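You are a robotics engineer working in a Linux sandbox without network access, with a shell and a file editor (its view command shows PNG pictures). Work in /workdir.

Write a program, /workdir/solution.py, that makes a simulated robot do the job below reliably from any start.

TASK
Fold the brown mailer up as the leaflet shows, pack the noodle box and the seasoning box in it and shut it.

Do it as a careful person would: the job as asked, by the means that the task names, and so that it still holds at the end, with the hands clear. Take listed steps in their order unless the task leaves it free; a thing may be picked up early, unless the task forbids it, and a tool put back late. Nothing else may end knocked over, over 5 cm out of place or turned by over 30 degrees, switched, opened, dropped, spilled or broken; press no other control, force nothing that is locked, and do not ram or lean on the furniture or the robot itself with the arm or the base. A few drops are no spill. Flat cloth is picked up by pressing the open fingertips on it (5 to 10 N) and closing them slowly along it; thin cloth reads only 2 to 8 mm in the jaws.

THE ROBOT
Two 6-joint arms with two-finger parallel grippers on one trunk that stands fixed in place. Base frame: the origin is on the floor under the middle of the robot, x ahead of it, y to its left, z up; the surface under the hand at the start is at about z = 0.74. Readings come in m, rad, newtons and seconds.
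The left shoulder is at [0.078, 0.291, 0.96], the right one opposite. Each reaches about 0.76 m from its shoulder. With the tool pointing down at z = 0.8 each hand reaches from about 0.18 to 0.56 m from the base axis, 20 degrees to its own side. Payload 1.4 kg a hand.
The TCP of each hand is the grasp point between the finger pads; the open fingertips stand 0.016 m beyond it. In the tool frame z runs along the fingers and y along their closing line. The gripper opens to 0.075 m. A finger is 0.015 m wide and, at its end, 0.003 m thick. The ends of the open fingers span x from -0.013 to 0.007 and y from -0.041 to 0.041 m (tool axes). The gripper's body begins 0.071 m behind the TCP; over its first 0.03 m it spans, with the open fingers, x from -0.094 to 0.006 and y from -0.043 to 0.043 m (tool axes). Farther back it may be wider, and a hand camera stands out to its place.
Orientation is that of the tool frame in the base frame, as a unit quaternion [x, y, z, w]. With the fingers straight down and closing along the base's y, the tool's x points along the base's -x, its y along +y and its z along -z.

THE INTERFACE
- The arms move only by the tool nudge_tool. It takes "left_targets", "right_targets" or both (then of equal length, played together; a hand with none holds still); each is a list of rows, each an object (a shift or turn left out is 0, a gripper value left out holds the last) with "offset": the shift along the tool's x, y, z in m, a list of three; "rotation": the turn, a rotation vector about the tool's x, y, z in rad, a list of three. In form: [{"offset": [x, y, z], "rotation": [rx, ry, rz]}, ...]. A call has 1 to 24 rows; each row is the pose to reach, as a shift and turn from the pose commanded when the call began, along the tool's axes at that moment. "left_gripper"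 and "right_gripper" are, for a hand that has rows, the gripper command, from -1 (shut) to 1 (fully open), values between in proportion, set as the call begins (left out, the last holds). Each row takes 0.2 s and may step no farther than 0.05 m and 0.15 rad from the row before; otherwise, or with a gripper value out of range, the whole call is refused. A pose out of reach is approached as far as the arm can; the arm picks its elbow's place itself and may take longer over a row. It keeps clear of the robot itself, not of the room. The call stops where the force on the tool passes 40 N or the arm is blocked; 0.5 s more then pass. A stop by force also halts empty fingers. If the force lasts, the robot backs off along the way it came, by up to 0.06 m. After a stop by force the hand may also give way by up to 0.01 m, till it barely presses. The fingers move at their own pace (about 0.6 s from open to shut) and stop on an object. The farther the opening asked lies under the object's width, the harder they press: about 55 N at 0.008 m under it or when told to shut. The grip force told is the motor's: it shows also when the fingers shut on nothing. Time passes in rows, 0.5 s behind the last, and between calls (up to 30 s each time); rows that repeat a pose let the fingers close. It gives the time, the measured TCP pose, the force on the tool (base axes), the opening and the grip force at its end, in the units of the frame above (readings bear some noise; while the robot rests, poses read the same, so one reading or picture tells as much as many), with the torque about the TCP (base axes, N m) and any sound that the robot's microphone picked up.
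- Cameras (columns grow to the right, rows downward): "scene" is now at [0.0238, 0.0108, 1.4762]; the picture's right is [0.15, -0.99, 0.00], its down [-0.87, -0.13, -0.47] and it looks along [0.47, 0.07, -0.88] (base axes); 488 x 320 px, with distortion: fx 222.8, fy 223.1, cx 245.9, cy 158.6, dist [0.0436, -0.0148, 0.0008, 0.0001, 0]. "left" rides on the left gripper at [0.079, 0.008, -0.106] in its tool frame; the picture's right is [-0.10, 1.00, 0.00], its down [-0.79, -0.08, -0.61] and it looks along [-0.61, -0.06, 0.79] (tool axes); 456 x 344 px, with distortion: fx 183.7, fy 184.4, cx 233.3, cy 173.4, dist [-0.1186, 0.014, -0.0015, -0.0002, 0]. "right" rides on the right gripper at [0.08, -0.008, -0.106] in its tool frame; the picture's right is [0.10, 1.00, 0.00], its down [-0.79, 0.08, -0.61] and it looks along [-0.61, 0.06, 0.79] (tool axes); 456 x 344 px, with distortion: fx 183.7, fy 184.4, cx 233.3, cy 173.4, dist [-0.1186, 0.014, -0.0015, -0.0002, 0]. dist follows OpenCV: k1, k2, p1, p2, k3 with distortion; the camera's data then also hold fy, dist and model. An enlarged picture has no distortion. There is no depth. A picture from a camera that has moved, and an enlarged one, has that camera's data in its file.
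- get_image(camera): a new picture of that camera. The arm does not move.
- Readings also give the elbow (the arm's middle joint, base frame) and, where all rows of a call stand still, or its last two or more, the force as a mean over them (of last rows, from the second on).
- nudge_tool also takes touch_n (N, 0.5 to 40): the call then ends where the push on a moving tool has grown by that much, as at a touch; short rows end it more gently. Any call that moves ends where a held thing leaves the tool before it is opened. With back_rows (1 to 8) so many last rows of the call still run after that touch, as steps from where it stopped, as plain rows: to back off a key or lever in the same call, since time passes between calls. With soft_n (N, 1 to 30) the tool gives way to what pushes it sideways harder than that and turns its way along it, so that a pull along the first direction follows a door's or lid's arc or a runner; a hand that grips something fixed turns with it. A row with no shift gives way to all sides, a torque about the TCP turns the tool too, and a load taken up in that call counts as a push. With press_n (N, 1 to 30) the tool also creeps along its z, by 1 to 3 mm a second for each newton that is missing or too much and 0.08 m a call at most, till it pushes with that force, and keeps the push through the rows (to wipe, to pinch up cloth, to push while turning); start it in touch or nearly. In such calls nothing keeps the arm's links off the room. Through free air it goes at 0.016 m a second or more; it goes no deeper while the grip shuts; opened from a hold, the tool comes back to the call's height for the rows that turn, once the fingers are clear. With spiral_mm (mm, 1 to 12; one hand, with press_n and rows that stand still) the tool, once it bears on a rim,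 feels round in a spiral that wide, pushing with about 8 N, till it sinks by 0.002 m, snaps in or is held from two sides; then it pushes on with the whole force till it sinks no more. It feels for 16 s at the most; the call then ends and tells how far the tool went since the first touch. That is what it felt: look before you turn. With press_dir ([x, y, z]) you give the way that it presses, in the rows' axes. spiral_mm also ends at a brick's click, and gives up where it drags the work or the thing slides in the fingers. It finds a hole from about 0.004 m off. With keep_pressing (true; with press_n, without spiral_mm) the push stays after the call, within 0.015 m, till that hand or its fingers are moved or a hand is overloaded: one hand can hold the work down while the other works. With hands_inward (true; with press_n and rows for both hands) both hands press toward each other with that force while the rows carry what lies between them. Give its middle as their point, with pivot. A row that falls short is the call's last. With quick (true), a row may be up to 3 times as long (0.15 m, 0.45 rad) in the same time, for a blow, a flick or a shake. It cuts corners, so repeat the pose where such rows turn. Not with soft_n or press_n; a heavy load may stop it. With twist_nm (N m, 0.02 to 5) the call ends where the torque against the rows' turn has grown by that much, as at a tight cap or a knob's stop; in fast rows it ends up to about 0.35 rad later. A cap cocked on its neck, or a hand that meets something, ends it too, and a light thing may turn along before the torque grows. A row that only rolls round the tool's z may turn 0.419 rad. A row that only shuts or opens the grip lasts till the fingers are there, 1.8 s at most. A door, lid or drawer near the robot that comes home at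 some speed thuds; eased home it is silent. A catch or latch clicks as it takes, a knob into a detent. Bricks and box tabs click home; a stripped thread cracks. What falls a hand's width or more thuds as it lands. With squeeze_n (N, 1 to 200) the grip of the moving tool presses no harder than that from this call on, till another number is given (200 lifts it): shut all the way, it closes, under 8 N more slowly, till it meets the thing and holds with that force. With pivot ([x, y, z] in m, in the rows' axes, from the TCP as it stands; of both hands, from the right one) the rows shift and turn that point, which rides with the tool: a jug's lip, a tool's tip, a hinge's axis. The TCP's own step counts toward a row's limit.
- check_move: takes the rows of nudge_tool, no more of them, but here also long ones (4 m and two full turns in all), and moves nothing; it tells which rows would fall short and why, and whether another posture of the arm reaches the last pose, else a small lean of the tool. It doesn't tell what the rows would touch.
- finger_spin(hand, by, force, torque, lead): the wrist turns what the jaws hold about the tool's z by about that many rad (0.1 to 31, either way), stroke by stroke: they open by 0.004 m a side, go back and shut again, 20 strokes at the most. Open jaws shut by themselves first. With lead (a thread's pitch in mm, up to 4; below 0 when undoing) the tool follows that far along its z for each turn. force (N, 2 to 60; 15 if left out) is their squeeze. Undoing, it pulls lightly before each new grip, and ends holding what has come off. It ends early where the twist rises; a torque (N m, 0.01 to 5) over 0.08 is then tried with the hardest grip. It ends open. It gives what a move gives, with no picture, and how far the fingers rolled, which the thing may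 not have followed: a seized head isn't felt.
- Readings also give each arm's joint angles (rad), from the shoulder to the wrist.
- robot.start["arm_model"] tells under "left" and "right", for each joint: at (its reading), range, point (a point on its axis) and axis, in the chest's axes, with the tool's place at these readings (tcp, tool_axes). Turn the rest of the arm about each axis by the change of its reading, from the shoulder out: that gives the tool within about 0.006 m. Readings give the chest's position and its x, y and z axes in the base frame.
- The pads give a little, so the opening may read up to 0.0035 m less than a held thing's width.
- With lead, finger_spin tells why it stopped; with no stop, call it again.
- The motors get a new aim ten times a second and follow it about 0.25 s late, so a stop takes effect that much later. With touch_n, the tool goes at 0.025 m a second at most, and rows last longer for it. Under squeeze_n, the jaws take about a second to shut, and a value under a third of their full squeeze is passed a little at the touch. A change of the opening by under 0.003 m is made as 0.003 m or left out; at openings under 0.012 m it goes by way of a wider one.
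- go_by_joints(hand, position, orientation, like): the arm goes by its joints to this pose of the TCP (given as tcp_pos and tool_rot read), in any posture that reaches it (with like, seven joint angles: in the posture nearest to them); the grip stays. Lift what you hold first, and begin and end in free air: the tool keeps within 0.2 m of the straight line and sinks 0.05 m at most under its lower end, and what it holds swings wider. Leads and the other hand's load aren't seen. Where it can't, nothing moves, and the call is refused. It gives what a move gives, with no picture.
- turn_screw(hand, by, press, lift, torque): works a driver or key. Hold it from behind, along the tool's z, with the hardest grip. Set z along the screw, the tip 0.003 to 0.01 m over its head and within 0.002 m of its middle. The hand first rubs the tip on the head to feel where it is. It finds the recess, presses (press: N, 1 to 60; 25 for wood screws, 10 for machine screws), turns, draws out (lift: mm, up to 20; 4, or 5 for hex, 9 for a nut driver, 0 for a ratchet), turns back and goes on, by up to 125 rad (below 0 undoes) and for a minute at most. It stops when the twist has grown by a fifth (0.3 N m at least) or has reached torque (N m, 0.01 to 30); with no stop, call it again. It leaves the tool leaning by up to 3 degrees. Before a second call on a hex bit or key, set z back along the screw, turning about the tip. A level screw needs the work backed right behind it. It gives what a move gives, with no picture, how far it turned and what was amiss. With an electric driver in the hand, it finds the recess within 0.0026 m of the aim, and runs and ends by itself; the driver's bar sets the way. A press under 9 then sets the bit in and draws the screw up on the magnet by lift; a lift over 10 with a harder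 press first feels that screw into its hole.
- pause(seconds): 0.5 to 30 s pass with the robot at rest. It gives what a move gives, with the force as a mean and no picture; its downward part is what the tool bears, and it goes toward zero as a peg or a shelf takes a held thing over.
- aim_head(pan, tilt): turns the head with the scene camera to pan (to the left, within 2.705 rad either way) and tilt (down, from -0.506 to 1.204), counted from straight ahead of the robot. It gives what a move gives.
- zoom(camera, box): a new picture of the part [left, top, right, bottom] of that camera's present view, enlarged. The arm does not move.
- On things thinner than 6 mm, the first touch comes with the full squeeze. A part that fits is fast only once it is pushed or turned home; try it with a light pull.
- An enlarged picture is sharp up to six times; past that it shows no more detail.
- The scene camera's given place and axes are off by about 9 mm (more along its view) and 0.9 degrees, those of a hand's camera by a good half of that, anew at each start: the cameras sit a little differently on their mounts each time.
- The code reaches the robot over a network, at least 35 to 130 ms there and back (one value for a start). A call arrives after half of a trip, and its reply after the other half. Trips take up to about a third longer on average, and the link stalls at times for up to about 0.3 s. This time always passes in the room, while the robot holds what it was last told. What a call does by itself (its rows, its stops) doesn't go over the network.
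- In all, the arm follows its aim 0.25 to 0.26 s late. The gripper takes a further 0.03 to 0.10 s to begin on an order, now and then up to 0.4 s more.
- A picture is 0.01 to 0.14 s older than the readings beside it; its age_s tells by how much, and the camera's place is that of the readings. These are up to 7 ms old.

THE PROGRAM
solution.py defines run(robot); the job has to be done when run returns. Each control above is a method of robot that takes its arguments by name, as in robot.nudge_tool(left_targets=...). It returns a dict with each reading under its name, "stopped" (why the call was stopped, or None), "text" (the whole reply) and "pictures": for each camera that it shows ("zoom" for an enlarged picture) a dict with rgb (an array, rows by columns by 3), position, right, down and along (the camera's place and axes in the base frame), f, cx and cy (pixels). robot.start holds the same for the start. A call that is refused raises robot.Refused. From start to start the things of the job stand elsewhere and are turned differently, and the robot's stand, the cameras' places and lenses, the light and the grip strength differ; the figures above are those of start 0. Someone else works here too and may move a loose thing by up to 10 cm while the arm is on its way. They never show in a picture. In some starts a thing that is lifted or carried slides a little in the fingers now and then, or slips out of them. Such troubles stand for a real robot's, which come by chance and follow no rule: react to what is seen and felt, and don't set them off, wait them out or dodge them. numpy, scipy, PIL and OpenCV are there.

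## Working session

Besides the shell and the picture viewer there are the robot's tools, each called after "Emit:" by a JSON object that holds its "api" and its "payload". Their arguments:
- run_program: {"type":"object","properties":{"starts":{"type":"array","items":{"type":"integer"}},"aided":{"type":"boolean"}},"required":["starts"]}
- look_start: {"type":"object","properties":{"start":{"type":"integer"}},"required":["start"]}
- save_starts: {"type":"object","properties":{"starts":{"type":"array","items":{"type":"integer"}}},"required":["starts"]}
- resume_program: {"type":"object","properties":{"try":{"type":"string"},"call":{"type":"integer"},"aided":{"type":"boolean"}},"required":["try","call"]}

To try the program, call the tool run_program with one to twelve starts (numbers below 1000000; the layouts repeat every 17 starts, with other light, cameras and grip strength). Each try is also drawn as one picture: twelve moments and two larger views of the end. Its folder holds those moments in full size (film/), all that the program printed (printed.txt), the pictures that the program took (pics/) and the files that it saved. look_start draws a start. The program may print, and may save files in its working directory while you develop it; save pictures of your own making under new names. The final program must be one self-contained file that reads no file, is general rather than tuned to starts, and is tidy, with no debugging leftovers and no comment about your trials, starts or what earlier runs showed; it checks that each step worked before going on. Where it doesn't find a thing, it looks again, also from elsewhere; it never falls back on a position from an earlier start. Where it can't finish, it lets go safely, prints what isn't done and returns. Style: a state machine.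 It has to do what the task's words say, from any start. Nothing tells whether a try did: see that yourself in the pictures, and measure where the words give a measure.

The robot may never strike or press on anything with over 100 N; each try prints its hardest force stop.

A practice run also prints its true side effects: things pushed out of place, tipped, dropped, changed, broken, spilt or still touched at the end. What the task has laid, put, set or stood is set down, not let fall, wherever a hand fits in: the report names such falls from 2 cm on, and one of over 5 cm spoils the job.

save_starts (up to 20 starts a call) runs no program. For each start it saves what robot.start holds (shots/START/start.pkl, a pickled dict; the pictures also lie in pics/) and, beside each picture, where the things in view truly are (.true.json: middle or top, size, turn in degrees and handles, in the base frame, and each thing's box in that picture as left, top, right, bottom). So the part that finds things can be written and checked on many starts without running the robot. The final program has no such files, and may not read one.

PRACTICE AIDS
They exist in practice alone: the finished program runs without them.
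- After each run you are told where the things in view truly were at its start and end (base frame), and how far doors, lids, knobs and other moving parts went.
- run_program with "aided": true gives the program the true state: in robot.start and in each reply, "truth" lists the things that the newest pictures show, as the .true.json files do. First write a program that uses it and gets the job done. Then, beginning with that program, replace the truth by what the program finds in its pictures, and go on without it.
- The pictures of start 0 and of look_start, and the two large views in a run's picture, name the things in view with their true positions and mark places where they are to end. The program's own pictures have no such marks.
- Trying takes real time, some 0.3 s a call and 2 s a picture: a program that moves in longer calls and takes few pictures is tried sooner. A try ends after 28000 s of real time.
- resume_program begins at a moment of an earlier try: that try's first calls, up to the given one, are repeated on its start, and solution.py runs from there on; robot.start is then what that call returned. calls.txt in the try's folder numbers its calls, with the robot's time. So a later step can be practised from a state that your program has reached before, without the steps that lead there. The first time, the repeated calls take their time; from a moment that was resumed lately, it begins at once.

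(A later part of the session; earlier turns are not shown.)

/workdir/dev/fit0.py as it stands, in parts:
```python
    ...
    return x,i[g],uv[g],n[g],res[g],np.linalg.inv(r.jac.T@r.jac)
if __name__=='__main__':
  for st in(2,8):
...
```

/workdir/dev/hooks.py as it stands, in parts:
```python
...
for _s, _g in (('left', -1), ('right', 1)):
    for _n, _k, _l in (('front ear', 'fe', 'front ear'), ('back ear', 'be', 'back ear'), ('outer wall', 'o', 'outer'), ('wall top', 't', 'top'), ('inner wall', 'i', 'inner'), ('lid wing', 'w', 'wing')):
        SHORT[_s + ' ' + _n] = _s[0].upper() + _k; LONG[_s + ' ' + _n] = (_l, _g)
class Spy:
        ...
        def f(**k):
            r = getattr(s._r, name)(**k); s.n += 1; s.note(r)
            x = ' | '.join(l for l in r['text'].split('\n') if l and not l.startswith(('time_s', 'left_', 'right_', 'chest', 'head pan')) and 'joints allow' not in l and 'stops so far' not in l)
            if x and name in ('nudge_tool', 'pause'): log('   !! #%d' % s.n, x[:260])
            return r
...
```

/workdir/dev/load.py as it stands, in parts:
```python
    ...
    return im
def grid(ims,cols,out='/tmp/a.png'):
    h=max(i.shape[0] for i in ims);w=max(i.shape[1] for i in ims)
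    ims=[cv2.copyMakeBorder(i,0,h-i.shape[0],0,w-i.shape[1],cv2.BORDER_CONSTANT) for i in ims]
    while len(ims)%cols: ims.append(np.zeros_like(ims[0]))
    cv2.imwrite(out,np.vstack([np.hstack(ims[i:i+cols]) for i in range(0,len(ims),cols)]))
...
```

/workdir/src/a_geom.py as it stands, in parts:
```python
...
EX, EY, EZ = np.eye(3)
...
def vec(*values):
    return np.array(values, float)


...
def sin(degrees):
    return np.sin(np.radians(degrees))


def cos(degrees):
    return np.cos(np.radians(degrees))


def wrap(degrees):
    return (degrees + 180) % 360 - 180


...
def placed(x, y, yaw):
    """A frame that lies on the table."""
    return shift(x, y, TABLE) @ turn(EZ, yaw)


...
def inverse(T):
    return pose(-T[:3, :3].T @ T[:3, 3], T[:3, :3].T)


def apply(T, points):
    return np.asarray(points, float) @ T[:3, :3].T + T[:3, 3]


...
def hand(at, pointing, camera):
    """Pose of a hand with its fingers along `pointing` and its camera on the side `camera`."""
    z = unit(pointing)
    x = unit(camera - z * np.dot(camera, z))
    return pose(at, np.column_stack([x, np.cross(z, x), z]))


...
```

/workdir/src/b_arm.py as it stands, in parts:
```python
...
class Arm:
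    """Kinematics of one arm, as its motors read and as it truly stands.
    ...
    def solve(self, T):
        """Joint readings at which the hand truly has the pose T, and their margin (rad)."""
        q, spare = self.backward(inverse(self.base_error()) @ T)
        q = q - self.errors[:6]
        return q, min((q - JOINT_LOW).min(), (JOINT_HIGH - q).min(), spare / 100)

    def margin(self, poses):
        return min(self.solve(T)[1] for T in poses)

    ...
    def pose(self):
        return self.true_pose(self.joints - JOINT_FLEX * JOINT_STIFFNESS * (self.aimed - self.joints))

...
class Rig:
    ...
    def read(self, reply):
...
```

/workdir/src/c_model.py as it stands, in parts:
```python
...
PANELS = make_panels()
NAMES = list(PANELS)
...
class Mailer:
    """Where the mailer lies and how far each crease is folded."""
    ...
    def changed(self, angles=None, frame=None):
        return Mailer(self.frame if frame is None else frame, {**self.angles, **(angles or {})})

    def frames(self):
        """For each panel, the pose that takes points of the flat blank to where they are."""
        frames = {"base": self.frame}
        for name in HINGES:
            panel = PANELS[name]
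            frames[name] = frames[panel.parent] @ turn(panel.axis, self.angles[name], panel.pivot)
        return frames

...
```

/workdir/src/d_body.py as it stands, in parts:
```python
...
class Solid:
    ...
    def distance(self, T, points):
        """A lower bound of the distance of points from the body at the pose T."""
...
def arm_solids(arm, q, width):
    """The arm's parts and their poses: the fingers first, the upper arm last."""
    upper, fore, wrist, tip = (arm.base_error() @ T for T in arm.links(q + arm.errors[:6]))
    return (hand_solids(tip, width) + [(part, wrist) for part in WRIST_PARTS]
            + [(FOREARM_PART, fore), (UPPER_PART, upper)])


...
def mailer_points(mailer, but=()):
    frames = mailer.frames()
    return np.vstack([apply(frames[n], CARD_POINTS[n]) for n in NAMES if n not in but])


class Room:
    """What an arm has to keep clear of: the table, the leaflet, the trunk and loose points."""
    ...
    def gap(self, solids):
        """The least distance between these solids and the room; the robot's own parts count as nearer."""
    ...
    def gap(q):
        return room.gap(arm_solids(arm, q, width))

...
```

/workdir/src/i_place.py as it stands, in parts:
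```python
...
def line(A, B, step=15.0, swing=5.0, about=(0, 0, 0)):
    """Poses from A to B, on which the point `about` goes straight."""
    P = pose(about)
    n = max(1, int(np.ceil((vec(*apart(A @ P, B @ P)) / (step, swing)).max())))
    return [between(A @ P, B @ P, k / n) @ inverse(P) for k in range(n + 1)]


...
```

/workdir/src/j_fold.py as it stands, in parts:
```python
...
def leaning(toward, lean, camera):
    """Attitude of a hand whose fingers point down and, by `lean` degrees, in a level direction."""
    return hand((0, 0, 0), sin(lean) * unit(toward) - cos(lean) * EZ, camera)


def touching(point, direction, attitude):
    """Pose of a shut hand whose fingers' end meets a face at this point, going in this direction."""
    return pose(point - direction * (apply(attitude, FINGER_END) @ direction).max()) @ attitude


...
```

View /tmp/m1.png

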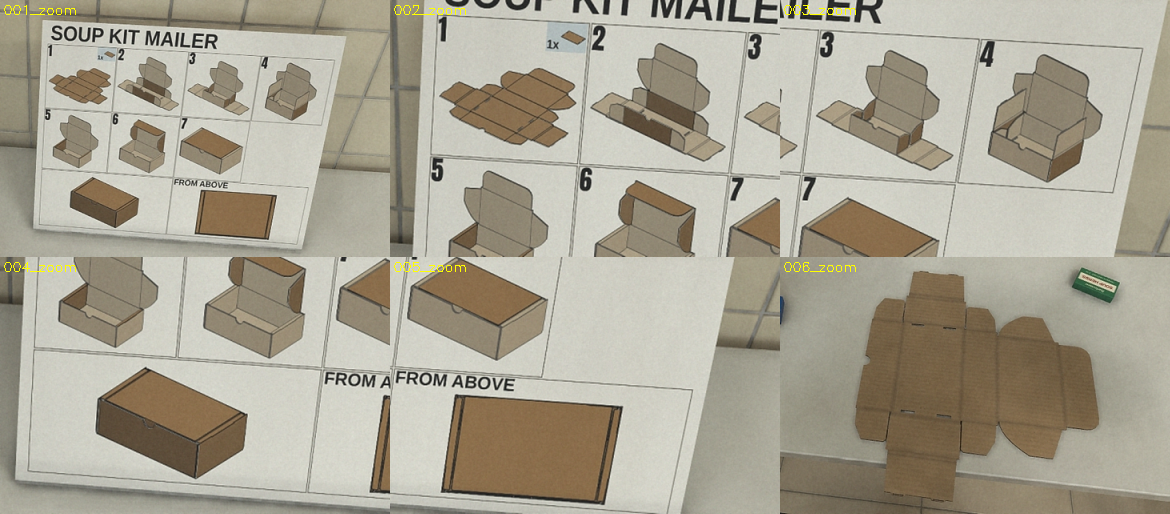

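```bash
cd /workdir && cat runs/026_start0/log.txt | cut -c1-170; cat > dev/plan.py <<'E'
exec(open('/workdir/dev/load.py').read())
from scipy.optimize import minimize
ARMS={1:Arm('right'),-1:Arm('left')}
def att(az,lean,cam,s=1):
    "pointing azimuth, lean, camera azimuth in the mailer frame, mirrored for s=-1"
    return hand((0,0,0),vec(s*cos(az)*sin(lean),sin(az)*sin(lean),-cos(lean)),vec(s*cos(cam),sin(cam),0))
def mailer(frame,**k):
    a={}
    for n,v in k.items():
        n=n.replace('_',' ')
        if n in PANELS: a[n]=v
        else:
            for s,x in zip((1,-1),v if isinstance(v,tuple) else (v,v)): a[n,s]=x
    return Mailer(frame).changed(a)
def gaps(arm,T,width,m,touch=(),others=(),far=605):
    "margin(deg), gap of cards, gap of touched cards beyond the fingertip, table/trunk, other arm"
    q,mg=arm.solve(T); S=arm_solids(arm,q,width)
    P=mailer_points(m,but=touch); g1=min(s.distance(F,P) for s,F in S)
    g2=99
    if touch:
        P=mailer_points(m,but=[n for n in NAMES if n not in touch]); loc=apply(inverse(T),P); P=P[loc[:,2]<-12]
        if len(P): g2=min(s.distance(F,P) for s,F in S)
    body=[x for i,x in enumerate(S) if i not in (0,2)]
    g3=Room([],far).gap(body)
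    g4=99
    for O in others:
        sk=np.vstack([apply(F,s.skin) for s,F in O]); g4=min(g4,min(s.distance(F,sk) for s,F in S))
        sk=np.vstack([apply(F,s.skin) for s,F in S]); g4=min(g4,min(s.distance(F,sk) for s,F in O))
    return vec(np.degrees(mg),g1,g2,g3,g4)
def sol(arm,T,width=0): return arm_solids(arm,arm.solve(T)[0],width)
def draw(items,m,out='/tmp/a.png'):
    "items: list of solids lists; three orthographic views"
    ims=[]
    for (a,b,sa,sb,ca,cb) in ((1,0,-1,-1,0,380),(1,2,-1,-1,0,900),(0,2,1,-1,380,900)):
        im=np.full((460,460,3),255,np.uint8); f=lambda P:(np.c_[sa*(P[:,a]-ca),sb*(P[:,b]-cb)]*0.85+230).round().astype(np.int32)
        fr=m.frames()
        for n,p in PANELS.items(): cv2.polylines(im,[f(apply(fr[n],np.insert(p.outline,2,1.5,1)))],True,(20,80,160),1,cv2.LINE_AA)
        for S,c in zip(items,[(200,0,0),(0,140,0),(0,0,0),(160,0,160)]*3):
            for s,F in S: cv2.polylines(im,[cv2.convexHull(f(apply(F,s.corners)))],True,c,1,cv2.LINE_AA)
        ims.append(im)
    return np.hstack(ims)
E
cat > /tmp/t1.py <<'E'
exec(open('/workdir/dev/plan.py').read())
# yaw 0: lid to the left; B=left, A=right.  front wall bend with holder B
F=placed(400,0,0); A,B=ARMS[1],ARMS[-1]
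ms={a:mailer(F,back=88,flap=20,front=a) for a in (20,60,90,120,152)}
def push(a,X0=0):
    fr=ms[a].frames()['front']; return touching(apply(fr,(X0,-106,0)),fr[:3,2],leaning(EY,np.interp(a,(95,150),(55,40)),-EX))
O=[sol(A,push(a,30)) for a in (90,152)]
for a in ms: print(a,gaps(A,push(a,30),0,ms[a],['front']))
res=[]
for X in (-70,-40,0):
  for Y in (10,20,30):
    for az in (0,-15,-30,-60):
      for lean in (10,20,30,40):
        T=F@touching(vec(X,Y,3),-EZ,att(az,lean,180))
        g=np.min([gaps(B,T,0,ms[a],['base'],O) for a in (90,152)],0); res.append((min(g[0],g[1],g[3],g[4]),X,Y,az,lean,g))
for r in sorted(res,key=lambda r:-r[0])[:10]: print(r)
E
python3 /tmp/t1.py
```

```text
#133 266s hold l [26.8 35.5  5.3] P[ -0.  -2. -24.] w0 M[395, -1, 741] y-2.0 t0 F=54
#135 273s at 107 r [ 28.3 -44.2  46.7] P[ 0. -0.  0.] w0 M[395, -1, 741] y-2.0 t0 F=107
#136 275s    free r [ 32.1 -97.1  27.9] P[-1. -2.  3.] w0 M[395, -1, 741] y-2.0 t0 F=57
#137 278s at 107 r [ 28.  -44.3  46.5] P[-0. -0.  0.] w0 M[395, -1, 741] y-2.0 t0 F=107
#138 280s    free r [ 31.2 -98.1  28.6] P[-0. -1.  2.] w0 M[395, -1, 741] y-2.0 t0 F=58
#139 283s at 107 r [ 27.9 -46.3  46.5] P[-0.  2. -2.] w0 M[395, -1, 741] y-2.0 t0 F=105
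#141 294s waited 10 r [ 28.3 -46.4  46.9] P[-0.  2. -1.] w0 M[395, -1, 741] y-2.0 t0 F=105
#142 297s    free r [ 30.4 -97.   28. ] P[-0. -2.  3.] w0 M[395, -1, 741] y-2.0 t0 F=60
#143 299s at 107 r [ 27.4 -45.6  47. ] P[ 0.  2. -1.] w0 M[395, -1, 741] y-2.0 t0 F=106
#145 331s waited 30 r [ 28.3 -45.7  47.8] P[ 0.  1. -0.] w0 M[395, -1, 741] y-2.0 t0 F=106
#146 333s    free r [ 31.2 -97.4  27.3] P[-0. -2.  3.] w0 M[395, -1, 741] y-2.0 t0 F=61
#147 336s at 130 r [ 29.4 -27.3  41.1] P[-1.  1. -3.] w0 M[395, -1, 741] y-2.0 t0 F=128
#148 338s    free r [ 32.7 -90.6  36. ] P[ 0. -1.  2.] w0 M[395, -1, 741] y-2.0 t0 F=67
#149 341s at 130 r [ 29.5 -26.1  42.4] P[-0.  1. -3.] w0 M[395, -2, 741] y-2.0 t0 F=128
#151 352s waited 10 r [ 29.5 -25.7  41.7] P[ 0.  1. -3.] w0 M[395, -2, 741] y-2.0 t0 F=129
#152 354s    free r [ 31.5 -89.9  36. ] P[-1. -3.  3.] w0 M[395, -2, 741] y-2.0 t0 F=76
#153 357s at 150 r [ 29.8 -14.7  35.1] P[  0.   3. -10.] w0 M[395, -2, 741] y-2.0 t0 F=142 Lfe=-14 Rfe=-14
#154 359s    free r [ 31.8 -83.6  39.4] P[-1. -3.  3.] w0 M[395, -2, 741] y-2.0 t0 F=80 Lfe=-2 Rfe=-2
#155 362s at 165 r [ 29.7 -10.9  29.4] P[ -1.   5. -19.] w0 M[395, -2, 741] y-2.0 t0 F=149 Lfe=-30 Rfe=-30
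#156 365s    free r [ 31.2 -78.7  44.2] P[-0. -2.  3.] w0 M[395, -2, 741] y-2.0 t0 F=84 Lfe=-20 Rfe=-20
#157 368s at 165 r [31.1 -7.9 26.9] P[ -1.   3. -16.] w0 M[395, -2, 741] y-2.0 t0 F=153 Lfe=-47 Rfe=-47
#159 379s waited 10 r [31.7 -6.2 22.5] P[-1.  0. -9.] w0 M[395, -2, 741] y-2.0 t0 F=158 Lfe=-68 Rfe=-68
#160 382s    free r [ 31.1 -78.8  43.5] P[ 1. -1.  3.] w0 M[395, -2, 741] y-2.0 t0 F=94 Lfe=-38 Rfe=-38
#162 413s later r [ 30.  -78.9  43.2] P[ 0. -1.  2.] w0 M[395, -2, 741] y-2.0 t0 F=94 Lfe=-38 Rfe=-38
20 [33.49 29.74 -0.37 22.87 99.  ]
60 [33.96 32.45 99.   37.26 99.  ]
90 [34.76 34.36 99.   35.71 99.  ]
120 [42.55 30.9  99.   34.87 99.  ]
152 [51.31 18.02 99.   34.93 99.  ]
(np.float64(4.775246917727669), -70, 10, 0, 30, array([57.79,  4.78, 99.  , 24.65, 28.96]))
(np.float64(4.621177573994515), -70, 10, 0, 40, array([50.89,  4.62, 18.89, 22.15, 28.98]))
(np.float64(3.2501544550404398), -40, 10, 0, 40, array([54.83,  3.25, 18.13, 22.15, 28.98]))
(np.float64(1.9680322876253271), -70, 10, 0, 20, array([65.92,  1.97, 99.  , 26.49, 28.16]))
(np.float64(-0.6271436343136898), -40, 10, 0, 30, array([62.63, -0.63, 27.43, 24.65, 18.49]))
(np.float64(-2.0288969673514927), -70, 10, 0, 10, array([56.1 , -2.03, 99.  , 27.62, 14.99]))
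(np.float64(-2.5689623615437007), 0, 10, 0, 10, array([48.34, -2.57, 56.32, 27.62,  1.87]))
(np.float64(-3.0101301102833773), -40, 10, 0, 10, array([53.16, -3.01, 99.  , 27.62,  1.9 ]))
(np.float64(-3.4137335377998426), -40, 10, -15, 10, array([55.93, -3.41, 99.  , 27.48,  7.14]))
(np.float64(-3.5608492118880477), -70, 10, -15, 10, array([58.98, -3.56, 99.  , 27.48, 15.59]))
```

```bash
cd /workdir && cat > /tmp/t1.py <<'E'
exec(open('/workdir/dev/plan.py').read())
F=placed(400,0,0); A,B=ARMS[1],ARMS[-1]
ms={a:mailer(F,back=83,flap=20,front=a) for a in (20,60,90,120,144)}
def push(a,X0=0):
    fr=ms[a].frames()['front']; return touching(apply(fr,(X0,-106,0)),fr[:3,2],leaning(EY,np.interp(a,(95,150),(55,40)),-EX))
O=[sol(A,push(a,30)) for a in (90,144)]
res=[]
for X in (-70,-50,-30):
  for Y in (5,12,20):
    for az in (8,0,-8):
      for lean in (25,35,45):
        T=F@touching(vec(X,Y,3),-EZ,att(az,lean,180))
        g=np.min([gaps(B,T,0,ms[a],['base',('outer',-1)],O) for a in (90,144)],0); res.append((min(g[0],g[1],g[3],g[4]),X,Y,az,lean,g))
for r in sorted(res,key=lambda r:-r[0])[:6]: print(r)
print('back wall')
res=[]
for Y in (-45,-35,-25,-10):
  for lean in (50,55,60,65):
    T=F@touching(vec(0,Y,3),-EZ,leaning(EY,lean,-EX))
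    g=np.min([gaps(A,T,0,mailer(F,back=b,lid=l,flap=22,front=19),['base']) for b,l in ((104,12),(125,0),(144,2))],0); res.append((min(g[0],g[1],g[3],g[4]),Y,lean,g))
for r in sorted(res,key=lambda r:-r[0])[:6]: print(r)
E
python3 /tmp/t1.py
```

```text
(np.float64(9.191271122289677), -70, 20, 8, 35, array([57.02,  9.19, 18.87, 23.19, 32.31]))
(np.float64(8.881198121884106), -70, 12, 0, 25, array([61.23,  8.88, 34.13, 25.66, 34.37]))
(np.float64(8.810629723967445), -70, 12, 0, 35, array([53.71,  8.81, 19.77, 23.48, 34.  ]))
(np.float64(8.62126722016335), -70, 20, 8, 45, array([46.96,  8.62, 14.19, 11.51, 26.96]))
(np.float64(7.65158731267416), -30, 20, 8, 35, array([58.6 ,  7.65, 18.82, 23.19, 20.67]))
(np.float64(7.542806103322796), -50, 20, 8, 35, array([57.81,  7.54, 17.17, 23.19, 25.91]))
back wall
(np.float64(1.5426487038533612), -35, 60, array([31.46,  1.54,  8.66,  8.26, 99.  ]))
(np.float64(-0.21286492327954853), -45, 60, array([30.9 , -0.21, 99.  ,  8.26, 99.  ]))
(np.float64(-0.6329019995176708), -45, 55, array([35.83, -0.63, 99.  , 14.88, 99.  ]))
(np.float64(-1.9124802716551734), -35, 55, array([36.33, -1.91,  9.95, 14.88, 99.  ]))
(np.float64(-3.2567109967493906), -25, 60, array([32.06, -3.26,  9.05,  8.26, 99.  ]))
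(np.float64(-4.704841027800521), -35, 65, array([26.69, -4.7 ,  7.27, -0.05, 99.  ]))
```

```bash
cd /workdir && cat > /tmp/t2.py <<'E'
exec(open('/workdir/dev/plan.py').read())
F0,F1=placed(400,0,0),placed(380,0,-90)
res=[]
for s,arm in ARMS.items():
  for cam in (0,180):
    for X in (-65,-35,35,65):
      for lean in (-45,-30,-15,0,15,30,45):
        G=pose((X,-61,40))@hand((0,0,0),vec(sin(lean),0,-cos(lean)),vec(cos(cam),0,0))
        g=np.min([gaps(arm,F@G,20,mailer(F,back=83,flap=20,front=85),['front']) for F in line(F0,F1,50,23)],0)
        res.append((min(g[0],g[1],g[3]),arm.name,cam,X,lean,g))
for r in sorted(res,key=lambda r:-r[0])[:12]: print(r)
print([r for r in sorted(res,key=lambda r:-r[0]) if r[1]=='right'][:4])
E
python3 /tmp/t2.py
```

```text
(np.float64(31.2353062747711), 'left', 180, -35, 15, array([41.15, 31.24,  6.6 , 41.03, 99.  ]))
(np.float64(26.341978045700866), 'left', 180, -35, 30, array([49.45, 26.34,  6.6 , 34.08, 99.  ]))
(np.float64(23.999999999999943), 'left', 180, -65, 0, array([27.63, 24.  ,  6.6 , 40.33, 99.  ]))
(np.float64(18.77048020529054), 'left', 180, -35, 45, array([33.85, 18.77,  6.6 , 40.81, 99.  ]))
(np.float64(17.74265677333213), 'left', 180, 35, 30, array([42.21, 17.74,  6.6 , 40.85, 99.  ]))
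(np.float64(17.37013114596777), 'left', 180, 65, 30, array([31.29, 17.37,  6.6 , 40.36, 99.  ]))
(np.float64(17.29177448299357), 'left', 180, -65, 15, array([45.07, 17.29,  6.6 , 28.39, 99.  ]))
(np.float64(16.11281214539845), 'left', 180, -35, 0, array([16.11, 35.68,  6.6 , 40.85, 99.  ]))
(np.float64(15.137401492463429), 'left', 180, 35, 15, array([15.14, 31.75,  6.6 , 40.02, 99.  ]))
(np.float64(8.996253026448537), 'left', 180, -65, 30, array([42.49,  9.  ,  6.6 , 13.12, 99.  ]))
(np.float64(6.709646415217046), 'left', 180, -65, 45, array([27.52,  6.71,  6.6 , 31.26, 99.  ]))
(np.float64(3.4287565866590564), 'left', 180, -65, -15, array([ 3.43, 19.9 ,  6.6 , 40.07, 99.  ]))
[(np.float64(-8.434973441532977), 'right', 180, 65, 0, array([-8.43,  6.71,  6.6 ,  5.93, 99.  ])), (np.float64(-10.783243438688045), 'right', 0, -65, 15, array([-10.78,   6.71,   6.6 ,  27.14,  99.  ])), (np.float64(-12.501514703464697), 'right', 180, 35, 0, array([-12.5 ,  20.79,   6.6 ,  36.31,  99.  ])), (np.float64(-13.199811452720951), 'right', 180, 35, -15, array([ -7.92,   6.71,   6.6 , -13.2 ,  99.  ]))]
```

```bash
cd /workdir && cat > /tmp/t3.py <<'E'
exec(open('/workdir/dev/plan.py').read())
F=placed(380,0,-90); P,H=ARMS[1],ARMS[-1]
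base=dict(back=83,flap=20,front=85)
def ear(name,a,A,r=42,h=18):
    m=mailer(F,**base,**{name.replace(' ','_'):(a,80)}); fr=m.frames()[name,1]; sg=1 if name[0]=='b' else -1
    return m,touching(apply(fr,(95+r,sg*(59+h),0)),fr[:3,2],pose((0,0,0),F[:3,:3])@A)
def hold(X,Y,az,lean,cam): return F@touching(vec(X,Y,3),-EZ,att(az,lean,cam))
if __name__=='__main__':
  m=mailer(F,**base,front_ear=(0,85),back_ear=(0,85)); res=[]
  for X in (-50,-30,-10):
    for Y in (-15,0,15):
      for az in (0,30,60):
        for lean in (25,35,45):
          for cam in (270,240,200):
            g=gaps(H,hold(X,Y,az,lean,cam),0,m,['base']); res.append((min(g[0],g[1],g[3]),X,Y,az,lean,cam,g))
  for r in sorted(res,key=lambda r:-r[0])[:14]: print(r)
E
python3 /tmp/t3.py
```

```text
(np.float64(13.526347619203303), -10, -15, 60, 25, 270, array([59.04, 13.53, 25.37, 24.98, 99.  ]))
(np.float64(10.755772205166782), -10, 0, 60, 35, 270, array([50.02, 10.76, 17.34, 22.49, 99.  ]))
(np.float64(9.443299396279512), -30, -15, 30, 25, 200, array([58.09,  9.44, 28.66, 25.42, 99.  ]))
(np.float64(9.424777703873463), -10, -15, 30, 25, 200, array([61.82,  9.42, 25.99, 25.42, 99.  ]))
(np.float64(9.205825870148246), -30, 0, 30, 25, 200, array([61.43,  9.21, 27.83, 25.42, 99.  ]))
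(np.float64(9.16567423162698), -10, 0, 30, 25, 200, array([65.13,  9.17, 29.56, 25.42, 99.  ]))
(np.float64(9.03399450960493), -30, 15, 30, 35, 200, array([53.21,  9.03, 17.56, 23.12, 99.  ]))
(np.float64(8.89756830790691), -50, -15, 30, 25, 200, array([54.65,  8.9 , 26.93, 25.42, 99.  ]))
(np.float64(8.847740808023751), -50, 0, 30, 25, 200, array([58.03,  8.85, 28.61, 25.42, 99.  ]))
(np.float64(8.560418279756405), -10, -15, 60, 25, 240, array([62.53,  8.56, 29.55, 25.66, 99.  ]))
(np.float64(8.526949498102837), -10, 0, 60, 25, 270, array([62.26,  8.53, 25.5 , 24.98, 99.  ]))
(np.float64(7.963711806264492), -50, 0, 60, 25, 270, array([55.24,  7.96, 27.81, 24.98, 99.  ]))
(np.float64(7.937268915414476), -50, -15, 60, 25, 270, array([51.94,  7.94, 22.23, 24.98, 99.  ]))
(np.float64(7.844435127997537), -30, -15, 60, 25, 240, array([58.49,  7.84, 29.74, 25.66, 99.  ]))
```

```bash
cd /workdir && cat > /tmp/t4.py <<'E'
__name__='x'
exec(open('/tmp/t3.py').read())
G=F@pose((-55,-61,38))@att(0,25,180)
m=mailer(F,**base,front_ear=(0,85),back_ear=(0,85)); print('holder',gaps(H,G,20,m,['front']))
O=[sol(H,G,3)]
for name in ('front ear','back ear'):
  for a in (-8,45,90,135):
    res=[]
    for az in range(60,300,30):
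      for lean in (10,25,40,55):
        for cam in range(180,390,30):
          if abs(wrap(cam-az))<20 and lean>40: continue
          m,T=ear(name,a,att(az,lean,cam))
          if P.solve(T)[1]<0.15: continue
          g=gaps(P,T,0,m,[(name,1)],O); res.append((round(min(g[0],g[1],g[2]*5,g[3],g[4]),1),az,lean,cam,g.round().tolist()))
    print(name,a); res.sort(key=lambda r:-r[0])
    print('   ',' '.join('%s:%s'%(r[1:4],r[0]) for r in res[:22]).replace(', ',','))
E
time python3 /tmp/t4.py
```

```text
holder [52.32 20.12  6.6  43.91 99.  ]
front ear -8
    (120,25,360):14.7 (150,40,180):14.0 (120,40,330):13.9 (150,40,210):13.3 (90,25,360):12.4 (120,40,360):11.3 (150,55,240):10.9 (90,40,210):10.3 (150,40,360):9.9 (90,40,330):9.4 (90,40,300):7.5 (150,55,210):6.8 (60,55,330):4.6 (240,40,180):3.7 (150,25,180):3.1 (90,25,210):2.3 (90,40,360):1.5 (240,55,180):1.5 (120,25,210):0.7 (150,25,360):0.5 (60,55,360):0.1 (60,55,300):-0.1
front ear 45
    (180,40,270):15.8 (120,25,210):15.4 (180,25,180):15.1 (150,25,240):14.9 (150,40,240):14.7 (180,25,240):14.7 (180,40,180):14.4 (180,25,210):14.3 (150,25,210):14.2 (120,25,240):14.0 (150,55,240):13.9 (90,40,210):13.8 (120,40,210):13.7 (180,55,270):13.6 (90,25,210):13.4 (180,55,300):13.4 (120,40,240):13.3 (150,25,180):13.3 (180,40,210):13.3 (150,40,210):13.1 (150,55,270):13.1 (150,40,270):13.0
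front ear 90
    (120,25,210):16.1 (180,25,210):16.0 (180,40,180):16.0 (150,10,210):15.3 (150,25,210):15.3 (120,40,210):15.2 (150,40,210):15.2 (150,55,240):15.0 (150,40,240):14.8 (210,25,210):14.4 (210,40,210):14.1 (150,40,180):13.9 (150,40,300):13.6 (180,40,240):12.9 (120,40,240):12.7 (120,10,210):12.6 (150,40,270):12.6 (120,40,270):12.5 (180,40,210):12.5 (120,25,240):12.4 (150,55,270):12.3 (150,55,300):12.0
front ear 135
    (150,40,270):14.0 (150,40,240):13.4 (150,55,240):12.5 (180,40,210):11.8 (150,55,270):11.5 (150,25,270):10.8 (150,25,240):10.4 (210,40,180):10.1 (150,25,210):9.3 (180,40,180):8.6 (150,40,300):8.4 (150,55,210):8.3 (150,40,210):7.9 (180,40,330):6.3 (150,25,300):4.0 (180,40,360):3.9 (180,55,300):3.8 (150,55,300):3.6 (180,55,240):3.6 (120,10,240):3.5 (180,55,360):3.2 (180,10,210):2.2
back ear -8
    (120,40,180):12.7 (120,40,360):11.9 (120,55,330):9.7 (90,40,180):9.4 (90,55,180):8.7 (90,55,360):8.4 (120,55,180):6.9 (90,40,360):6.0 (90,40,210):4.8 (120,55,360):4.6 (210,40,180):2.0 (120,55,210):1.0 (60,55,210):0.8 (60,40,210):0.4 (90,55,330):-1.4 (210,25,180):-2.0 (210,10,270):-2.7 (90,55,300):-4.3 (180,55,300):-4.3 (90,55,210):-4.4 (150,55,210):-4.6 (90,25,180):-5.3
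back ear 45
    (180,25,180):15.8 (180,40,180):15.1 (180,55,270):15.1 (150,40,240):14.3 (150,55,240):14.3 (180,40,240):13.5 (150,40,210):13.1 (150,55,270):13.1 (180,55,300):12.3 (180,40,210):12.1 (150,55,300):11.5 (180,55,240):11.2 (150,55,210):11.1 (150,40,180):9.6 (210,25,210):8.8 (210,40,210):8.2 (150,25,210):7.5 (150,40,270):7.4 (180,40,270):7.0 (150,25,180):6.4 (180,55,360):3.1 (150,25,240):2.5
back ear 90
    (180,40,180):17.0 (120,25,210):16.7 (150,55,240):15.8 (150,40,210):15.2 (150,40,180):14.5 (120,40,270):13.9 (120,40,240):13.6 (150,55,270):12.9 (180,55,240):12.7 (150,55,300):12.0 (150,25,210):11.9 (120,55,270):11.6 (150,25,180):11.2 (180,40,210):11.0 (150,55,210):9.1 (150,40,240):9.0 (150,55,360):7.9 (120,55,240):6.2 (120,40,210):6.1 (180,25,180):5.9 (120,55,300):5.3 (180,55,360):5.3
back ear 135
    (150,40,360):12.8 (120,40,270):12.0 (90,40,240):10.4 (150,40,180):10.3 (150,55,210):8.2 (120,40,240):7.7 (120,40,300):7.4 (120,40,210):6.9 (150,55,360):6.5 (120,40,330):5.8 (150,55,240):5.3 (120,25,360):5.1 (120,40,360):4.1 (150,40,210):4.1 (90,55,270):3.3 (150,55,330):2.7 (90,40,270):2.6 (150,40,330):2.1 (120,25,210):-0.1 (150,25,360):-0.9 (180,40,360):-1.8 (120,55,270):-1.9
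real	0m6.322s
user	0m6.364s
sys	0m0.080s
```

```bash
cd /workdir && sed -i 's/          if P.solve(T)\[1\]<0.15: continue/          if P.solve(T)[1]<0.15 or T[:3,2]@m.frames()[name,1][:3,2]<-0.02: continue/' /tmp/t4.py && sed -i 's/range(60,300,30)/range(60,300,15)/' /tmp/t4.py && python3 /tmp/t4.py
```

```text
holder [52.32 20.12  6.6  43.91 99.  ]
front ear -8
    (105,40,330):17.0 (120,25,360):14.7 (105,25,360):14.0 (150,40,180):14.0 (120,40,330):13.9 (150,40,210):13.3 (135,25,360):12.8 (90,25,360):12.4 (120,40,360):11.3 (150,55,240):10.9 (90,40,210):10.3 (135,40,210):10.2 (135,40,360):10.1 (75,40,210):9.9 (150,40,360):9.9 (135,25,180):9.7 (90,40,330):9.4 (75,40,360):7.5 (90,40,300):7.5 (150,55,210):6.8 (135,40,330):6.4 (105,40,360):6.0
front ear 45
    (180,40,270):15.8 (120,25,210):15.4 (180,25,180):15.1 (165,40,270):15.0 (135,25,240):14.9 (150,25,240):14.9 (150,40,240):14.7 (180,25,240):14.7 (135,25,210):14.6 (165,25,240):14.6 (105,25,210):14.5 (180,40,180):14.4 (180,25,210):14.3 (150,25,210):14.2 (165,25,210):14.1 (120,25,240):14.0 (105,40,210):13.9 (135,40,240):13.9 (135,55,240):13.9 (150,55,240):13.9 (90,40,210):13.8 (165,25,180):13.8
front ear 90
    (135,10,210):17.5 (195,25,210):16.2 (120,25,210):16.1 (135,25,210):16.0 (180,25,210):16.0 (180,40,180):16.0 (165,25,210):15.9 (165,40,240):15.5 (135,40,210):15.4 (150,10,210):15.3 (150,25,210):15.3 (120,40,210):15.2 (150,40,210):15.2 (135,25,270):15.0 (150,55,240):15.0 (150,40,240):14.8 (135,55,240):14.6 (105,40,210):14.5 (165,55,240):14.5 (135,55,210):14.4 (210,25,210):14.4 (195,40,210):14.3
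front ear 135
    (165,55,240):14.8 (150,40,270):14.0 (165,25,210):13.6 (150,40,240):13.4 (165,40,210):13.3 (150,55,240):12.5 (165,55,300):12.5 (165,55,270):12.4 (180,40,210):11.8 (150,55,270):11.5 (150,25,270):10.8 (150,25,240):10.4 (210,40,180):10.1 (165,40,330):9.7 (135,25,240):9.6 (150,25,210):9.3 (195,40,180):9.2 (165,40,270):8.9 (180,40,180):8.6 (150,40,300):8.4 (150,55,210):8.3 (150,40,210):7.9
back ear -8
    (210,40,180):2.0 (225,25,180):1.6 (195,40,180):-1.0 (195,40,330):-1.3 (195,55,360):-1.5 (210,25,180):-2.0 (195,40,210):-4.4 (255,10,180):-8.2 (210,25,330):-8.5 (225,10,300):-9.1 (225,10,270):-10.4 (225,10,240):-10.6 (270,10,180):-10.9 (240,10,180):-11.0 (240,10,300):-11.1 (225,10,210):-11.3 (240,10,240):-11.4 (240,10,210):-11.9 (270,10,330):-12.3 (285,10,330):-12.3 (270,10,210):-12.7 (255,10,210):-12.9
back ear 45
    (180,25,180):15.8 (180,40,180):15.1 (180,55,270):15.1 (150,40,240):14.3 (150,55,240):14.3 (165,40,210):14.3 (165,40,240):14.3 (165,55,270):14.3 (165,55,240):14.1 (165,40,180):13.5 (180,40,240):13.5 (195,40,210):13.2 (150,40,210):13.1 (150,55,270):13.1 (180,55,300):12.3 (180,40,210):12.1 (165,55,300):12.0 (195,55,300):11.8 (150,55,300):11.5 (180,55,240):11.2 (150,55,210):11.1 (165,25,180):10.0
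back ear 90
    (180,40,180):17.0 (120,25,210):16.7 (165,40,210):15.9 (165,55,240):15.9 (150,55,240):15.8 (135,55,240):15.7 (135,25,210):15.2 (150,40,210):15.2 (135,40,240):14.7 (150,40,180):14.5 (165,40,180):14.3 (120,40,270):13.9 (120,40,240):13.6 (150,55,270):12.9 (180,55,240):12.7 (135,40,210):12.5 (105,40,270):12.4 (165,25,180):12.4 (135,55,270):12.2 (150,55,300):12.0 (150,25,210):11.9 (120,55,270):11.6
back ear 135
    (150,40,360):12.8 (135,40,360):12.1 (120,40,270):12.0 (105,40,270):11.2 (105,40,240):10.8 (90,40,240):10.4 (150,40,180):10.3 (165,40,360):10.2 (135,40,210):10.1 (135,40,330):9.5 (165,40,180):9.3 (135,40,180):8.9 (150,55,210):8.2 (120,40,240):7.7 (120,40,300):7.4 (120,40,210):6.9 (150,55,360):6.5 (120,40,330):5.8 (135,25,360):5.8 (150,55,240):5.3 (120,25,360):5.1 (120,40,360):4.1
```

```bash
cd /workdir && cat > /tmp/t5.py <<'E'
__name__='x'
exec(open('/tmp/t3.py').read())
G=F@pose((-55,-61,38))@att(0,25,180); O=[sol(H,G,3)]
ims=[]
for name,k0,k1 in (('front ear',(150,42,240),(195,42,265)),('back ear',(188,52,275),(125,45,235))):
  it=[]
  for a in (-15,20,55,90,115,135):
    t=np.clip((a-30)/105,0,1); A=att(*(vec(*k0)*(1-t)+vec(*k1)*t))
    m,T=ear(name,a,A); print(name,a,gaps(P,T,0,m,[(name,1)],O).round(1))
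    if a in (-15,135): it.append(sol(P,T)[:9])
  ims.append(draw(it+[O[0][:9]],m))
cv2.imwrite('/tmp/a.png',np.vstack(ims))
E
python3 /tmp/t5.py
```

```text
front ear -15 [17.6 19.6 -2.2 18.9 99. ]
front ear 20 [24.1 12.6  7.  31.5 99. ]
front ear 55 [38.  14.3 10.5 35.3 99. ]
front ear 90 [48.   2.3  9.3 34.4 98.6]
front ear 115 [ 46.5 -12.7  10.9  33.   84.6]
front ear 135 [ 46.  -14.6  11.6  31.4  73.2]
back ear -15 [36.2 12.8 -1.7 -9.5 99. ]
back ear 20 [36.2 13.   5.3 15.2 99. ]
back ear 55 [39.1 16.1  9.4 34.3 99. ]
back ear 90 [41.6 12.3 11.9 36.3 97.8]
back ear 115 [34.8  8.  13.2 36.4 49.4]
back ear 135 [34.3  7.4 15.7 35.8 40.6]
```

View /tmp/a.png

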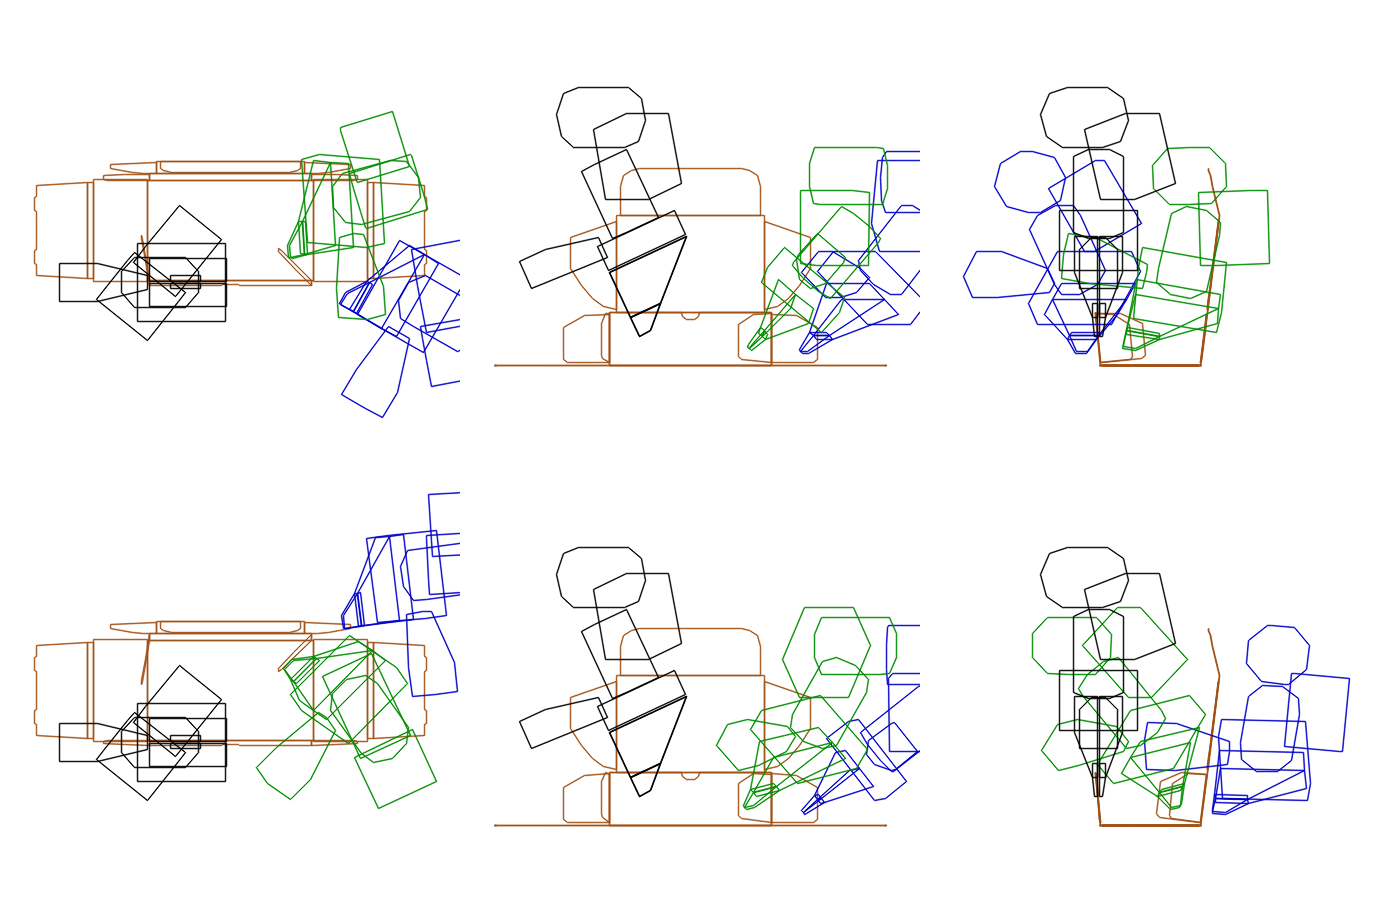

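```bash
cd /workdir && cat > /tmp/t6.py <<'E'
__name__='x'
exec(open('/tmp/t3.py').read())
from scipy.optimize import differential_evolution as de
G=F@pose((-62,-61,38))@att(0,30,180); O=[sol(H,G,3)]
def ev(name,x,show=False):
    worst=[]
    for a in (-15,30,70,105,135):
        t=np.clip((a-20)/115,0,1); A=att(*(x[:3]*(1-t)+x[3:]*t))
        m,T=ear(name,a,A)
        if name[0]=='f': m=m.changed({('back ear',1):-3})
        else:  m=m.changed({('front ear',1):78})
        g=gaps(P,T,0,m,[(name,1)],O,far=620)
        if show: print('  ',a,g.round(1))
        worst+=[g[0]/1.5,g[1],g[3],g[4]/1.5,14+2*g[2] if a<100 else 2*g[2],20+100*(T[:3,2]@m.frames()[name,1][:3,2])]
    return -min(worst)-0.02*np.minimum(worst,25).mean()+0.005*abs(x[:3]-x[3:]).sum()
for name,x0 in (('front ear',(150,40,210,180,35,210)),('back ear',(185,50,275,125,45,235))):
    r=minimize(lambda x:ev(name,x),x0,method='Nelder-Mead',options=dict(maxfev=350,initial_simplex=np.vstack([x0,x0+12*np.eye(6)])))
    print(name,r.x.round(),r.fun); ev(name,r.x.round(),True)
E
time python3 /tmp/t6.py
```

```text
front ear [157.  47. 210. 182.  37. 201.] -12.850626055958129
   -15 [18.9 20.  -0.5 14.2 99. ]
   30 [29.4 12.5  8.5 17.  99. ]
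   70 [41.3 13.3 12.4 19.  99. ]
   105 [42.  12.7 11.4 22.6 86.4]
   135 [34.5 13.5  9.1 22.8 62.7]
back ear [189.  49. 271. 126.  41. 243.] -4.036630716034786
   -15 [36.3 12.8 -1.2  3.6 99. ]
   30 [39.7 14.2  5.5 31.8 99. ]
   70 [48.3 13.4  9.5 36.8 99. ]
   105 [39.4  4.  12.1 37.8 80. ]
   135 [38.6  3.8 11.7 37.2 40.4]
real	0m14.318s
user	0m14.481s
sys	0m0.020s
```

```bash
cd /workdir && cat > /tmp/t7.py <<'E'
__name__='x'
exec(open('/tmp/t3.py').read())
G=F@pose((-62,-61,38))@att(0,30,180); O=[sol(H,G,3)]
def ev(name,x,other,h,show=False):
    worst=[]
    for a in (-15,30,70,105,135):
        t=np.clip((a-20)/115,0,1); A=att(*(x[:3]*(1-t)+x[3:]*t))
        m,T=ear(name,a,A,h=h)
        m=m.changed({('back ear' if name[0]=='f' else 'front ear',1):other})
        g=gaps(P,T,0,m,[(name,1)],O,far=640)
        if show: print('  ',a,g.round(1))
        worst+=[g[0]/1.5,g[1],g[3],g[4]/1.5,18+2*g[2] if a<100 else 2*g[2],20+100*(T[:3,2]@m.frames()[name,1][:3,2])]
    return -min(worst)-0.02*np.minimum(worst,25).mean()+0.005*abs(x[:3]-x[3:]).sum()
for name,x0,other,h in (('front ear',(157,45,210,182,37,205),78,24),('back ear',(188,50,275,130,50,260),-3,24),('back ear',(188,50,275,125,45,235),78,24)):
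    r=minimize(lambda x:ev(name,x,other,h),x0,method='Nelder-Mead',options=dict(maxfev=350,initial_simplex=np.vstack([x0,x0+12*np.eye(6)])))
    print(name,other,r.x.round(),r.fun); ev(name,r.x.round(),other,h,True)
E
time python3 /tmp/t7.py
```

```text
front ear 78 [164.  40. 219. 178.  40. 190.] -14.733224067074499
   -15 [26.1 24.9 -1.4 29.3 99. ]
   30 [35.7 17.2  6.6 31.5 99. ]
   70 [43.3 17.2 10.3 29.7 99. ]
   105 [35.5 14.5 12.8 27.  88.1]
   135 [21.9 18.5  7.3 26.1 71.5]
back ear -3 [193.  49. 286. 120.  47. 264.] -9.989744304430223
   -15 [28.2 15.4 -0.3 11.5 99. ]
   30 [39.2 17.6  5.2 38.6 99. ]
   70 [46.5  9.5 11.2 40.9 99. ]
   105 [35.6 10.9 13.2 41.2 91.4]
   135 [34.3 10.1  8.8 40.2 52.4]
back ear 78 [191.  57. 250. 122.  41. 247.] -7.839010866047053
   -15 [25.9 19.6 -0.2  8.2 99. ]
   30 [32.5 16.9  7.2 18.5 99. ]
   70 [44.1 20.1  9.1 40.6 99. ]
   105 [36.6  7.8 12.  43.  76.7]
   135 [38.6  7.5 11.3 42.9 40.7]
real	0m21.455s
user	0m21.569s
sys	0m0.068s
```

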